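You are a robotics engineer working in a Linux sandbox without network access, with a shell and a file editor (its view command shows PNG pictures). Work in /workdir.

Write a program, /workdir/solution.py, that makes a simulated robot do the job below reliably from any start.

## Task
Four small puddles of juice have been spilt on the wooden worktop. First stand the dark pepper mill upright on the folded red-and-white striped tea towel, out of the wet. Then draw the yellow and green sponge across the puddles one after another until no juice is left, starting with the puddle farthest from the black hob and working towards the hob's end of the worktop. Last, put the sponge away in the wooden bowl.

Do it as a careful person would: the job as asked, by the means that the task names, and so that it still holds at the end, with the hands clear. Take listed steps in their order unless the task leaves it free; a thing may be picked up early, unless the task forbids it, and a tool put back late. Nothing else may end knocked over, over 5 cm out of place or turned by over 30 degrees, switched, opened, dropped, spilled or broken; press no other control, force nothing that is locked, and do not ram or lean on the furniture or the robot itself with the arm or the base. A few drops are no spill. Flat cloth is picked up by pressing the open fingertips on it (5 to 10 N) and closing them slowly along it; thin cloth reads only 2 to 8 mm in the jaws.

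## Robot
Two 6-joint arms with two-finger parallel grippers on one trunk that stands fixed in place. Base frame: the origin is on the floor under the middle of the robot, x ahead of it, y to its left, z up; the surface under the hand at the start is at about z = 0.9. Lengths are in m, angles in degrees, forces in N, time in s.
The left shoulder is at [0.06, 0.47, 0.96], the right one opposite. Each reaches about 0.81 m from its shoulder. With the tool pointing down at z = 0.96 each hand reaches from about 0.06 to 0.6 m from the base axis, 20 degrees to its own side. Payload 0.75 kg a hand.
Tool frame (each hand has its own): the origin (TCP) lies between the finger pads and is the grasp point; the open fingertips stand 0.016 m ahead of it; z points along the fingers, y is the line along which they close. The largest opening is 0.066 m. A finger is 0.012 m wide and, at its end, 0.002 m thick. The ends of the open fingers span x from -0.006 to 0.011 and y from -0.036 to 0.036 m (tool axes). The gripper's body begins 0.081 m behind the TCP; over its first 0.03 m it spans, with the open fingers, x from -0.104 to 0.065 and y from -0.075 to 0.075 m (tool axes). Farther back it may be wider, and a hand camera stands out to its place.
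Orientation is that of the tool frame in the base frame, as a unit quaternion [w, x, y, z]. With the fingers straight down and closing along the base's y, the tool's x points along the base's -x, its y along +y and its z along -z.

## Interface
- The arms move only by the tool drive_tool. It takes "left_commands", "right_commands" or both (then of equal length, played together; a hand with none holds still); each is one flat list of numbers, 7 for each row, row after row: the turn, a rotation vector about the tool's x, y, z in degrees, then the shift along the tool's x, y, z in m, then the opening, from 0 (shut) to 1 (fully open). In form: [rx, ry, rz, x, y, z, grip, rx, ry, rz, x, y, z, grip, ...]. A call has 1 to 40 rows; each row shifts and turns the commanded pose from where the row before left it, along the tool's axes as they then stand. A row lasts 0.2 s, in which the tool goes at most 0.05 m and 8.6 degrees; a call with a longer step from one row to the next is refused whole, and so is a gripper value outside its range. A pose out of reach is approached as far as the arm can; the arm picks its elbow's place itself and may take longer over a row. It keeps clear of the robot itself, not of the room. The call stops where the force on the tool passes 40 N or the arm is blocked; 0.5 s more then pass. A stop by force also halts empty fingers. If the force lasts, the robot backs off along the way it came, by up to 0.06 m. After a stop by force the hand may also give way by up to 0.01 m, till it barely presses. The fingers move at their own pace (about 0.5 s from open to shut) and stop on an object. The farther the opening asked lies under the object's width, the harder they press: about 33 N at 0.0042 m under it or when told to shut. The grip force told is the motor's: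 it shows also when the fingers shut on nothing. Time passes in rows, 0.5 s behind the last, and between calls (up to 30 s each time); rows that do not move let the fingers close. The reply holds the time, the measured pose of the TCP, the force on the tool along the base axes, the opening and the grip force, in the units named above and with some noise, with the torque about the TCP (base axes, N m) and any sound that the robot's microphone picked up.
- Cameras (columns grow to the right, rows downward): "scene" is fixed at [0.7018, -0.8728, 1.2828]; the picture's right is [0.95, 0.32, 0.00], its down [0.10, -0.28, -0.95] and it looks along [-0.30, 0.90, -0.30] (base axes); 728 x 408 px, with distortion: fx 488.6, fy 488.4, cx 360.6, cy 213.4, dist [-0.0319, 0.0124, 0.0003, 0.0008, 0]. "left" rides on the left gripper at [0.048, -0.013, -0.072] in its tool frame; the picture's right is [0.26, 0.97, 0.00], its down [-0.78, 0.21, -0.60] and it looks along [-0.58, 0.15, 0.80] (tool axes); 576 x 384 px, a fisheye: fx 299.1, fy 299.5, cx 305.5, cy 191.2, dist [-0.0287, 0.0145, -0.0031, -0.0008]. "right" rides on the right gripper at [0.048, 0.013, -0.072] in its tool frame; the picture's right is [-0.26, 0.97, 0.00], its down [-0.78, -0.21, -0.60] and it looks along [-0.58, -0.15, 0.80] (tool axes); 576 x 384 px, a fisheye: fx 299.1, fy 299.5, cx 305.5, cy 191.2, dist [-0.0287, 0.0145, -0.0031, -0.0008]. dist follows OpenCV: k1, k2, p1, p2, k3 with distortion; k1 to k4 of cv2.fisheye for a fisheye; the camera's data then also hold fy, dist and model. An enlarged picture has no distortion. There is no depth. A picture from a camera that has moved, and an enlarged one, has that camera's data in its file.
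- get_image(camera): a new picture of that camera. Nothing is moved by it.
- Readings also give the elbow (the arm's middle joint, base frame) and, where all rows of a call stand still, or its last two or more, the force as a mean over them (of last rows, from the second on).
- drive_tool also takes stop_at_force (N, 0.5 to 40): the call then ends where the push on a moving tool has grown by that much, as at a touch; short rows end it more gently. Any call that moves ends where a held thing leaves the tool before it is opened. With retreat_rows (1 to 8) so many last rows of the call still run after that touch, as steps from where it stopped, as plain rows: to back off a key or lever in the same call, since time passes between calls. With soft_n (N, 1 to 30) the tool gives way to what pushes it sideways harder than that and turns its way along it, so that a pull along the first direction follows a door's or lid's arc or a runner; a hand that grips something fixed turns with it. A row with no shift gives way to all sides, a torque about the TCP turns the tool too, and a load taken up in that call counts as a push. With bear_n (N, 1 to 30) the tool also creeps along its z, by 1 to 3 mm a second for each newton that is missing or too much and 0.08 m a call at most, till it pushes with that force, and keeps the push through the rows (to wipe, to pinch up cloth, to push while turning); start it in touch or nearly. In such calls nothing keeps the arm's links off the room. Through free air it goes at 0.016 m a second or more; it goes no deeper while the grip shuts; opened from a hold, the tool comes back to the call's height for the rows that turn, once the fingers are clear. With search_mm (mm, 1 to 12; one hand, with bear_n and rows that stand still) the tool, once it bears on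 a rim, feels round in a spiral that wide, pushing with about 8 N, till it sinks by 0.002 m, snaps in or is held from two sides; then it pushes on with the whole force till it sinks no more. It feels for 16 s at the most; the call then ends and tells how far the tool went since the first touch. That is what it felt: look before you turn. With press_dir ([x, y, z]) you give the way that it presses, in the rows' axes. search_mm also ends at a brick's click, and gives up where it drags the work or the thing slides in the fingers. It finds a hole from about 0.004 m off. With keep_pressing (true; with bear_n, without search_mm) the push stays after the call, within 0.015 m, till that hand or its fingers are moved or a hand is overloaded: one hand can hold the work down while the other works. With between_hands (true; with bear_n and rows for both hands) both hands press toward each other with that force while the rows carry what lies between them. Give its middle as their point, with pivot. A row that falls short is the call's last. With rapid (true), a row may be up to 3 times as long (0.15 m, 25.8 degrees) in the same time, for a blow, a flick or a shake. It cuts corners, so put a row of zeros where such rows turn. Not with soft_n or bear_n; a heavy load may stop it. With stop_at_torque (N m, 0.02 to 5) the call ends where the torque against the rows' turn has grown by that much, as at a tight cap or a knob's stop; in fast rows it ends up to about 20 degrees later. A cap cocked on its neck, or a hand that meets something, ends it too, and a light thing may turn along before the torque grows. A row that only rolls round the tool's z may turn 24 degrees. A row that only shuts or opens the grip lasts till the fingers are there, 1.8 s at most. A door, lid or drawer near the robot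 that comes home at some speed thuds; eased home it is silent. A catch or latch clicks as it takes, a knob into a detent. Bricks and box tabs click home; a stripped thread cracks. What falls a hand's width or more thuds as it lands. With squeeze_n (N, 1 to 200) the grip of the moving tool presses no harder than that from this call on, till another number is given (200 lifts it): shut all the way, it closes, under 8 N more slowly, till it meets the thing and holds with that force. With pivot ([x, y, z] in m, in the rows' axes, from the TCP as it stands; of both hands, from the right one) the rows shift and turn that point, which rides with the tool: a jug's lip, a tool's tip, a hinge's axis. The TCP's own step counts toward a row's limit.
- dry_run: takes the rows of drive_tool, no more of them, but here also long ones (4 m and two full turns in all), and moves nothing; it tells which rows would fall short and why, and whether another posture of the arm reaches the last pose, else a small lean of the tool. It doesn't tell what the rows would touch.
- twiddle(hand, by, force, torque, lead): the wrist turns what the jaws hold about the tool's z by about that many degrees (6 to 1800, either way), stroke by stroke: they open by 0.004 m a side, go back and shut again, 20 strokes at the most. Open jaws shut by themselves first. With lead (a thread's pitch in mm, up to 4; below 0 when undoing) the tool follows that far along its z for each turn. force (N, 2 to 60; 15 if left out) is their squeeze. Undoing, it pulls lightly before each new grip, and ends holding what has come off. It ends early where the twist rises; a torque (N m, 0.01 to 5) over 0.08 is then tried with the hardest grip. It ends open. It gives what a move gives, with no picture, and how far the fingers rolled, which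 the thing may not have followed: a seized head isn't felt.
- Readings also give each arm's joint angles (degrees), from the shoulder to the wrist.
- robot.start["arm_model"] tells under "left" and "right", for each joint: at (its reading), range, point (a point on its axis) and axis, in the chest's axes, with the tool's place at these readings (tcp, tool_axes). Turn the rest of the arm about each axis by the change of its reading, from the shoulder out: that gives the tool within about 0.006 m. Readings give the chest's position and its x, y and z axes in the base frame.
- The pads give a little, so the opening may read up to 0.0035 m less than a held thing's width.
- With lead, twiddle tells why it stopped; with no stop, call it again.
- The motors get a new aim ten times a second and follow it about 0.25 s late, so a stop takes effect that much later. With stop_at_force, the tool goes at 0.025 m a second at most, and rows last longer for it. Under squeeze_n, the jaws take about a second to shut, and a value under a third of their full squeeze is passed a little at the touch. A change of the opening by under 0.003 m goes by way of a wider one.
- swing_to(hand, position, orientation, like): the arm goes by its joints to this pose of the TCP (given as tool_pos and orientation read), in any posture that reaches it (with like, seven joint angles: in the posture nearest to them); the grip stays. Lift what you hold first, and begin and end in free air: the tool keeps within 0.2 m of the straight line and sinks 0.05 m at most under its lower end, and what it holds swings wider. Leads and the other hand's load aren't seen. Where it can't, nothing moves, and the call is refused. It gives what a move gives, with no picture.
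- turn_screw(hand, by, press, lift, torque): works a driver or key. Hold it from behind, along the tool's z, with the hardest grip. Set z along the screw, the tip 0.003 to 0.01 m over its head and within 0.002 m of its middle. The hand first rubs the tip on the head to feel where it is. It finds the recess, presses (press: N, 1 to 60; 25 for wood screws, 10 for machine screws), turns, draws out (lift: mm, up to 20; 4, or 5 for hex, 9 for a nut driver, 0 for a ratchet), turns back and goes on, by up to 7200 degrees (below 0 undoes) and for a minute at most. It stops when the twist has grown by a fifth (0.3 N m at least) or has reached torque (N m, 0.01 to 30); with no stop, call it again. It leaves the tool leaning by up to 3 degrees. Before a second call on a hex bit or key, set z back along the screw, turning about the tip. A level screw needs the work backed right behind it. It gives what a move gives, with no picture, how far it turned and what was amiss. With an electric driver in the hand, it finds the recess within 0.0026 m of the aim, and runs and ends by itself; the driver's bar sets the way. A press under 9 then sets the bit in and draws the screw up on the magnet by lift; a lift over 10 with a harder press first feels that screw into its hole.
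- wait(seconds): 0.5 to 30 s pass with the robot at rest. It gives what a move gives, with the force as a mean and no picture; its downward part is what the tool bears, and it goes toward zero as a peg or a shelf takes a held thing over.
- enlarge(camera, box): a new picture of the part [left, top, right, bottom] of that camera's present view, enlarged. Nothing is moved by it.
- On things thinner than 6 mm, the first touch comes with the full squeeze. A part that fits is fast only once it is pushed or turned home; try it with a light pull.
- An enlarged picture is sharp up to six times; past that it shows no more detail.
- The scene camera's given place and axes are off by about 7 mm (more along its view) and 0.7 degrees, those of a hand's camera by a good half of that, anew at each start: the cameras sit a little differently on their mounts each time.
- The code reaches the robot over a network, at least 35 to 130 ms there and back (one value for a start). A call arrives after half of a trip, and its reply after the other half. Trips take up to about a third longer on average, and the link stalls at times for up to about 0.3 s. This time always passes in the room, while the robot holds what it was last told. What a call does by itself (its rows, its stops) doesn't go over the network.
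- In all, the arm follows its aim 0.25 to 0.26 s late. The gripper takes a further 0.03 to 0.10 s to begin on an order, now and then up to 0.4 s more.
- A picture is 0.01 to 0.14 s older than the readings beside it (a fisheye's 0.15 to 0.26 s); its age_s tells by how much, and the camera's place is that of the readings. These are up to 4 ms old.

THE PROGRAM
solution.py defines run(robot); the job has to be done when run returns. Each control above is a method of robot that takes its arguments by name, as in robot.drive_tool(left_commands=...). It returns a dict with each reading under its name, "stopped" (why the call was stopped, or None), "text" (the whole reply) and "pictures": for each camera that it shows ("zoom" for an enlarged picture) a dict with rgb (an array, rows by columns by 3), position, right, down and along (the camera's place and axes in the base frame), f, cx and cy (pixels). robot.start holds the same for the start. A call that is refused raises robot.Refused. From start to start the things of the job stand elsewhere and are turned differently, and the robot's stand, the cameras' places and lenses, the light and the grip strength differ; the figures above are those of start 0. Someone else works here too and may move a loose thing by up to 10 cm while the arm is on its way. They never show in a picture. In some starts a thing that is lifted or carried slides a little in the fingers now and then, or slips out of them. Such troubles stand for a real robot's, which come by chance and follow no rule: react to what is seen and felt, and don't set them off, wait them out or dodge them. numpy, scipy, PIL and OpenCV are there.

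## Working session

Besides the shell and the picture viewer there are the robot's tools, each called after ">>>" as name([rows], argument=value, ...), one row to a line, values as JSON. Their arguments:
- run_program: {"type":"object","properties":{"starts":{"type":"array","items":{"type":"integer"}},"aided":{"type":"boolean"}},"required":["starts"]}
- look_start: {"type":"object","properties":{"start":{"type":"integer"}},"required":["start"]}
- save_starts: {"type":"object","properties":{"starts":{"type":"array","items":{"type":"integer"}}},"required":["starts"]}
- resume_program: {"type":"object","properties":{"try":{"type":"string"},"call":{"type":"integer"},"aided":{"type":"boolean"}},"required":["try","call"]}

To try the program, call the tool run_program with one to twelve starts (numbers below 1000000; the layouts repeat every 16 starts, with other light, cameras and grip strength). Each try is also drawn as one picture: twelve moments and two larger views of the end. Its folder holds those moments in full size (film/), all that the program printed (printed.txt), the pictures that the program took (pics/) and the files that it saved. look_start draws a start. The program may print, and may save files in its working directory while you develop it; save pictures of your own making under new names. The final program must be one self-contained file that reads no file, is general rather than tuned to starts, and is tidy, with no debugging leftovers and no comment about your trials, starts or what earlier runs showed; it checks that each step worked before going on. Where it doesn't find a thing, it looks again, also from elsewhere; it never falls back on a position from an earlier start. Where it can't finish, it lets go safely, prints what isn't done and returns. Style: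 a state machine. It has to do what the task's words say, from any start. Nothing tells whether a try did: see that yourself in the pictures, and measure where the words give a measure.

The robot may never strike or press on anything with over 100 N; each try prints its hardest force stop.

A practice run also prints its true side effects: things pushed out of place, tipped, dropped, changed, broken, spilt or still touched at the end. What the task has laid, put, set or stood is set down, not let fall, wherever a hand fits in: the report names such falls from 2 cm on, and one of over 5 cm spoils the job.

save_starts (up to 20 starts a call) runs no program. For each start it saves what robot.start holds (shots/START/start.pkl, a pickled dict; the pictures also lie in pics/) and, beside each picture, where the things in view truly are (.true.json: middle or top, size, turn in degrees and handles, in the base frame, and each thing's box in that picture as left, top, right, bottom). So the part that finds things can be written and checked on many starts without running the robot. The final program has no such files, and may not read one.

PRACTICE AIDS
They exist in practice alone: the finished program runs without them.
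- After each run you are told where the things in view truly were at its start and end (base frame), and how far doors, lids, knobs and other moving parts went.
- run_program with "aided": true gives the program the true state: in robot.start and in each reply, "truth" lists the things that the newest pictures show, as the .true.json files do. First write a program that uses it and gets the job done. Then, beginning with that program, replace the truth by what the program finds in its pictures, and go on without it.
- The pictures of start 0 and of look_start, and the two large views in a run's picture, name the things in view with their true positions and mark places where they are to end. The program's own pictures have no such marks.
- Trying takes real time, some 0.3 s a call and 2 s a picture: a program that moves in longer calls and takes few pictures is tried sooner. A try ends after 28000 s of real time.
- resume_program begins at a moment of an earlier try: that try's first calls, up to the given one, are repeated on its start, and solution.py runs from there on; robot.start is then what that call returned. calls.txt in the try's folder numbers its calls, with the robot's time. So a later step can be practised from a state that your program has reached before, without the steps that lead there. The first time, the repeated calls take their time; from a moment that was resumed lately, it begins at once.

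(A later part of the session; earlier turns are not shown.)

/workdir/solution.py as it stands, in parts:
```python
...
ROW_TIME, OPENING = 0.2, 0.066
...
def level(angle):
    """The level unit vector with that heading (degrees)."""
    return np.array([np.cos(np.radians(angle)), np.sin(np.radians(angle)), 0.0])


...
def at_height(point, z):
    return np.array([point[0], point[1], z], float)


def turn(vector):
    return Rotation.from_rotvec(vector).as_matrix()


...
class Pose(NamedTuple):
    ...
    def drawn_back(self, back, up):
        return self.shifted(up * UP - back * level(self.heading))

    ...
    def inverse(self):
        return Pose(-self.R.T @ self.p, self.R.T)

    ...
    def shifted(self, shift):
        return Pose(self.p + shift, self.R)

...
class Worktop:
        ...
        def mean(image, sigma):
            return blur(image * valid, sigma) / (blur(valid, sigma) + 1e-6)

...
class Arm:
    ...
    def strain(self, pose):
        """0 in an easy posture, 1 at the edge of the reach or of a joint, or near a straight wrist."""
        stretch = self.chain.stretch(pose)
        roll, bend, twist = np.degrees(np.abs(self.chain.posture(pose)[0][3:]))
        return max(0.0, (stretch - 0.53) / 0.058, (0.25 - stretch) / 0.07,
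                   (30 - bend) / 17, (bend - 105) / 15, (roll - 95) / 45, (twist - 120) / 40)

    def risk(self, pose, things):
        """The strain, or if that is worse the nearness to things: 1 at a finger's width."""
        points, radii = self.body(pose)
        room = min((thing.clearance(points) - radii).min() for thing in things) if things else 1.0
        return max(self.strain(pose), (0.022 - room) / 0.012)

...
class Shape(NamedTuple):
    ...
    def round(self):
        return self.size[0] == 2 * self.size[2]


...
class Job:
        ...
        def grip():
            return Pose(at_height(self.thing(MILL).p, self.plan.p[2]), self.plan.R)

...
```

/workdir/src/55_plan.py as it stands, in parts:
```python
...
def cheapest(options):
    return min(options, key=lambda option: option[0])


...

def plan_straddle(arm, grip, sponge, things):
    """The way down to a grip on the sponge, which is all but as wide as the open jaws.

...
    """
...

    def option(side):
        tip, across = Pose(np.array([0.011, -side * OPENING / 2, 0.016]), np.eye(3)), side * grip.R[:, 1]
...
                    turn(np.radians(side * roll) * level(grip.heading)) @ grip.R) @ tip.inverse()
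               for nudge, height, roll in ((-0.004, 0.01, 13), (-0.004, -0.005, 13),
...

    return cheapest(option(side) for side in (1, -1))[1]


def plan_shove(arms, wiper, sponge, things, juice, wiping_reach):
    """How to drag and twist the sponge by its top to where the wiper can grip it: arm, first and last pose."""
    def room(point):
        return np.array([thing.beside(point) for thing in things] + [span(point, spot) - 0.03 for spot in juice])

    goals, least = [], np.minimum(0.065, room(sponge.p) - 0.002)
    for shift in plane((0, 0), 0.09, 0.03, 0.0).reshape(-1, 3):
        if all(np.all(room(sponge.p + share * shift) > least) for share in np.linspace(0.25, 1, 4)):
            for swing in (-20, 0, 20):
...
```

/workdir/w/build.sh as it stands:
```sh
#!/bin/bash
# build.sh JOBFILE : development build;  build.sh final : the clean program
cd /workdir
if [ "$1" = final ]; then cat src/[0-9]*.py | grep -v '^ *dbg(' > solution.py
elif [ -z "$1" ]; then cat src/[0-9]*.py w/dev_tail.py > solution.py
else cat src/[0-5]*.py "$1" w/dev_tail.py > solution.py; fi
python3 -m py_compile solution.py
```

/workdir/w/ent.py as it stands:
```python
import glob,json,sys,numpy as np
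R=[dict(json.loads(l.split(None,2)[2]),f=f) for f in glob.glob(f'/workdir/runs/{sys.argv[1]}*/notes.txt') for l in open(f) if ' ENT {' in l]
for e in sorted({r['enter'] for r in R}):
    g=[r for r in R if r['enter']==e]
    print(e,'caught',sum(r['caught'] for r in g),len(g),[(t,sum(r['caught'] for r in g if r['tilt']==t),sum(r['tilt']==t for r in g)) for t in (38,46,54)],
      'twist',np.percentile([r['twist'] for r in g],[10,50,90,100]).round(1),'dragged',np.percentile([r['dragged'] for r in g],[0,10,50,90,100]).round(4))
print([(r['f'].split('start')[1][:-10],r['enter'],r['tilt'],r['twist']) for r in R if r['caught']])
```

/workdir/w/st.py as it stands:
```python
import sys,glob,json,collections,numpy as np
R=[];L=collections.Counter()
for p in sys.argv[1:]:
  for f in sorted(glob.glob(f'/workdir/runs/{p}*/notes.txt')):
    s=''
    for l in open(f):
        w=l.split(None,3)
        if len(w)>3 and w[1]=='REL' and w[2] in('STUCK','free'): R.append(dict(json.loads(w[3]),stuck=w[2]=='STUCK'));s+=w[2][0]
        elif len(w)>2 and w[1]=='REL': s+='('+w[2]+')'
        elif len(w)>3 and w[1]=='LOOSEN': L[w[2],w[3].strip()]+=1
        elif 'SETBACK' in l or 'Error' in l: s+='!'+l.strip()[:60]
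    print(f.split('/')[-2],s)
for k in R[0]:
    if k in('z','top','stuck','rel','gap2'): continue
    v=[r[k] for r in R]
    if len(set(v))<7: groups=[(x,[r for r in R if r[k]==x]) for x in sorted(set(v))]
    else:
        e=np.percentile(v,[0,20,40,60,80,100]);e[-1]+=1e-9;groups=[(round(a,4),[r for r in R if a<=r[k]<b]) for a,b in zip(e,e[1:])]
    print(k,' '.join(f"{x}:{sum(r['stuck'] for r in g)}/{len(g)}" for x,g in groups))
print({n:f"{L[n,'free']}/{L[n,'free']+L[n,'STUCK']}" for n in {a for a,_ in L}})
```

>>> run_program(starts=[70007,300,400,1031], aided=true)

```text
start 70007: the program ran to its end; ended at 771 s after 416 calls; force stops 0; side effects: none; picture: runs/064_start70007/film.png
truly, at the start (base frame, m): pepper mill middle [0.582, 0.222, 0.937], turned -40.0 degrees; folded tea towel middle [0.423, 0.383, 0.908], turned 159.0 degrees; sponge middle [0.577, -0.051, 0.916]; wooden bowl middle [0.585, -0.23, 0.931], turned -90.0 degrees
truly, at the end (base frame, m): pepper mill middle [0.582, 0.222, 0.937], turned -40.0 degrees; folded tea towel middle [0.423, 0.383, 0.908], turned 159.0 degrees; sponge middle [0.575, -0.008, 0.916]; wooden bowl middle [0.585, -0.23, 0.931], turned -90.0 degrees; head of the pepper mill middle [0.582, 0.222, 1.004], turned to 0.0 degrees (shut 0.0, open 360.0); faceted glass middle [0.672, 0.263, 0.948], turned -40.0 degrees; big steel bowl of curd cheese middle [0.823, 0.143, 0.942], turned -90.0 degrees; tied bunch of rosemary middle [0.659, 0.273, 1.055], turned -89.0 degrees; steel bowl of chopped herbs middle [0.94, -0.081, 0.935], turned -90.0 degrees; front white chopping board middle [0.843, -0.275, 0.904], turned -90.0 degrees; tablespoon in the cheese middle [0.903, 0.219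, 0.966], turned -144.0 degrees
truly, parts that move: head of the pepper mill turns from 0 (shut) to 360 (open) degrees: 0 at the start, 0 to 0 on the way, 0 at the end; kitchen scale tare button slides from 0 (shut) to 2 (open) mm: -0 at the start, -0 to -0 on the way, -0 at the end
Not done: not all juice is wiped up; the sponge is not in the bowl.

start 300: the program ran to its end; ended at 841 s after 440 calls; force stops 0; side effects: none; picture: runs/064_start300/film.png
truly, at the start (base frame, m): pepper mill middle [0.582, 0.222, 0.937], turned -40.0 degrees; folded tea towel middle [0.38, 0.301, 0.908], turned 75.0 degrees; sponge middle [0.63, 0.003, 0.916]; wooden bowl middle [0.564, -0.306, 0.931], turned -41.0 degrees
truly, at the end (base frame, m): pepper mill middle [0.582, 0.222, 0.937], turned -40.0 degrees; folded tea towel middle [0.38, 0.301, 0.908], turned 75.0 degrees; sponge middle [0.536, -0.047, 0.916]; wooden bowl middle [0.564, -0.306, 0.931], turned -41.0 degrees; head of the pepper mill middle [0.582, 0.222, 1.004], turned to 0.0 degrees (shut 0.0, open 360.0); faceted glass middle [0.672, 0.263, 0.948], turned -40.0 degrees; big steel bowl of curd cheese middle [0.823, 0.144, 0.942], turned -90.0 degrees; tied bunch of rosemary middle [0.659, 0.273, 1.055], turned -89.0 degrees; front white chopping board middle [0.843, -0.275, 0.904], turned -90.0 degrees; steel bowl of chopped herbs middle [0.94, -0.081, 0.935], turned -90.0 degrees
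truly, parts that move: kitchen scale tare button slides from 0 (shut) to 2 (open) mm: -0 at the start, -0 to -0 on the way, -0 at the end; head of the pepper mill turns from 0 (shut) to 360 (open) degrees: 0 at the start, 0 to 0 on the way, 0 at the end
Not done: not all juice is wiped up; the sponge is not in the bowl.

start 400: the program ran to its end; ended at 712 s after 381 calls; force stops 0; side effects: none; picture: runs/064_start400/film.png
truly, at the start (base frame, m): pepper mill middle [0.632, 0.222, 0.937], turned -40.0 degrees; folded tea towel middle [0.445, 0.328, 0.908], turned -1.0 degrees; sponge middle [0.632, -0.012, 0.916]; wooden bowl middle [0.581, -0.324, 0.931], turned -74.0 degrees
truly, at the end (base frame, m): pepper mill middle [0.632, 0.222, 0.937], turned -40.0 degrees; folded tea towel middle [0.445, 0.328, 0.908], turned -1.0 degrees; sponge middle [0.581, -0.08, 0.916]; wooden bowl middle [0.581, -0.324, 0.931], turned -74.0 degrees; top of the pepper mill middle [0.632, 0.222, 0.972], turned -40.0 degrees; head of the pepper mill middle [0.632, 0.222, 1.004], turned to 0.0 degrees (shut 0.0, open 360.0); front white chopping board middle [0.893, -0.275, 0.904], turned -90.0 degrees; faceted glass middle [0.722, 0.263, 0.948], turned -40.0 degrees; big steel bowl of curd cheese middle [0.873, 0.144, 0.942], turned -90.0 degrees; tied bunch of rosemary middle [0.709, 0.273, 1.055], turned -89.0 degrees; steel bowl of chopped herbs middle [0.99, -0.081, 0.935], turned -90.0 degrees; kitchen scale middle [0.67, -0.52, 0.909], turned -90.0 degrees
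truly, parts that move: head of the pepper mill turns from 0 (shut) to 360 (open) degrees: 0 at the start, 0 to 0 on the way, 0 at the end; kitchen scale tare button slides from 0 (shut) to 2 (open) mm: -0 at the start, -0 to -0 on the way, -0 at the end
Not done: not all juice is wiped up; the sponge is not in the bowl.

start 1031: the program ran to its end; ended at 702 s after 389 calls; force stops 0; side effects: none; picture: runs/064_start1031/film.png
truly, at the start (base frame, m): pepper mill middle [0.582, 0.222, 0.937], turned -40.0 degrees; folded tea towel middle [0.423, 0.383, 0.908], turned 159.0 degrees; sponge middle [0.577, -0.051, 0.916]; wooden bowl middle [0.585, -0.23, 0.931], turned -90.0 degrees
truly, at the end (base frame, m): pepper mill middle [0.582, 0.222, 0.937], turned -40.0 degrees; folded tea towel middle [0.423, 0.383, 0.908], turned 159.0 degrees; sponge middle [0.554, -0.015, 0.916]; wooden bowl middle [0.585, -0.23, 0.931], turned -90.0 degrees; head of the pepper mill middle [0.582, 0.222, 1.004], turned to 0.0 degrees (shut 0.0, open 360.0); faceted glass middle [0.672, 0.263, 0.948], turned -40.0 degrees; big steel bowl of curd cheese middle [0.823, 0.144, 0.942], turned -90.0 degrees; tied bunch of rosemary middle [0.659, 0.273, 1.055], turned -89.0 degrees; front white chopping board middle [0.843, -0.275, 0.904], turned -90.0 degrees; steel bowl of chopped herbs middle [0.94, -0.081, 0.935], turned -90.0 degrees; tablespoon in the cheese middle [0.903, 0.22, 0.966], turned -144.0 degrees
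truly, parts that move: kitchen scale tare button slides from 0 (shut) to 2 (open) mm: -0 at the start, -0 to -0 on the way, -0 at the end; head of the pepper mill turns from 0 (shut) to 360 (open) degrees: 0 at the start, 0 to 0 on the way, 0 at the end
Not done: not all juice is wiped up; the sponge is not in the bowl.
```

```bash
cd /workdir; cp w/final_v3.py solution.py; python3 w/st.py 064 | grep "^064\|^enter" | cut -c1-200; python3 w/ent.py 064 | head -2; python3 - <<'E'
import glob,json,numpy as np
for f in sorted(glob.glob('/workdir/runs/064*/notes.txt')):
    R=[json.loads(l.split(None,2)[2]) for l in open(f) if ' ENT {' in l]
    print(f.split('/')[-2])
    for e in (0,0.004):
        g=[r for r in R if r['enter']==e and not r['caught']]
        if g: print('  ok',e,len(g),'seen',np.mean([r['seen'] for r in g]).round(1),'pushed',np.percentile([r['trace'][3][0] for r in g],[0,50,100]),'sides',sum(r['side']>0 for r in g))
    for r in [r for r in R if r['caught']][:7]: print('  C',r['enter'],r['tilt'],r['side'],r['seen'],r['trace'][1:])
E
```

```text
064_start1031 fffffffffffff(entry-caught)fffffffffffff
064_start300 fffSffffSfffffffffff(entry-caught)fffff(entry-caught)(entry-caught)(entry-caught)(entry-caught)f
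064_start400 ffffffffffff(entry-caught)ffffffffSfffff
064_start70007 ffffffffff(entry-caught)ffffff(entry-caught)(entry-caught)ffffff(entry-caught)ffff
enter 0.0:1/56 0.004:2/48
0.0 caught 10 67 [(38, 1, 21), (46, 7, 24), (54, 2, 22)] twist [0.  0.6 1.5 3.2] dragged [-0.0094 -0.0028  0.0001  0.0007  0.0009]
0.004 caught 0 48 [(38, 0, 14), (46, 0, 16), (54, 0, 18)] twist [0.4 1.4 2.4 5.5] dragged [-0.0015 -0.0003  0.0006  0.0013  0.0028]
064_start1031
  ok 0 12 seen -1.7 pushed [2.2 3.6 4.2] sides 10
  ok 0.004 14 seen -1.6 pushed [6.7  7.95 9.4 ] sides 13
  C 0.0 46 1 -1.6 [[0.0, 0, -1.7, -4.7], [0.0, 0, -1.2, -7.0], [5.0, 11, -1.6, -0.5]]
064_start300
  ok 0 10 seen 1.8 pushed [2.2 2.8 6.4] sides 8
  ok 0.004 16 seen 1.8 pushed [ 5.7   7.25 10.6 ] sides 13
  C 0.0 54 1 2.6 [[0.0, 0, -2.1, -2.5], [0.0, 0, 0.5, 0.7], [2.8, 9, -0.0, 0.6]]
  C 0.0 46 1 3.0 [[0.0, 0, -3.6, -2.8], [0.0, 0, -0.8, -2.8], [5.8, 15, 0.1, -1.6]]
  C 0.0 46 1 2.9 [[0.0, 0, -1.5, -3.0], [0.0, 0, -1.4, -6.1], [5.0, 14, -0.1, -2.8]]
  C 0.0 46 1 3.6 [[0.0, 0, -2.7, -2.9], [0.0, 0, -0.4, -3.9], [3.6, 7, -1.4, 0.0]]
  C 0.0 46 1 3.0 [[0.0, 0, -3.0, -4.0], [0.0, 0, -0.5, -0.6], [2.8, 7, -1.2, 0.6]]
064_start400
  ok 0 17 seen 0.1 pushed [2.8 4.5 5.5] sides 10
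  ok 0.004 9 seen 0.3 pushed [ 7.2  8.5 10.5] sides 6
  C 0.0 38 1 0.3 [[0.0, 0, -0.1, -2.3], [0.0, 0, 0.8, -4.5], [4.2, 10, -0.2, -3.6]]
064_start70007
  ok 0 18 seen -1.1 pushed [-6.2  4.2  5. ] sides 14
  ok 0.004 9 seen -0.6 pushed [ 6.7  7.8 10.6] sides 6
  C 0.0 54 1 -2.0 [[0.0, 0, -0.2, -4.0], [0.0, 0, -0.1, -6.5], [5.0, 11, -0.5, -2.7]]
  C 0.0 46 1 -1.6 [[0.0, 0, -1.7, -3.2], [0.0, 0, -1.0, -3.7], [5.0, 10, -1.0, -1.2]]
  C 0.0 46 1 -2.5 [[0.0, 0, -1.3, -2.1], [0.0, 0, -0.9, -5.4], [3.6, 9, -1.0, 0.8]]
```

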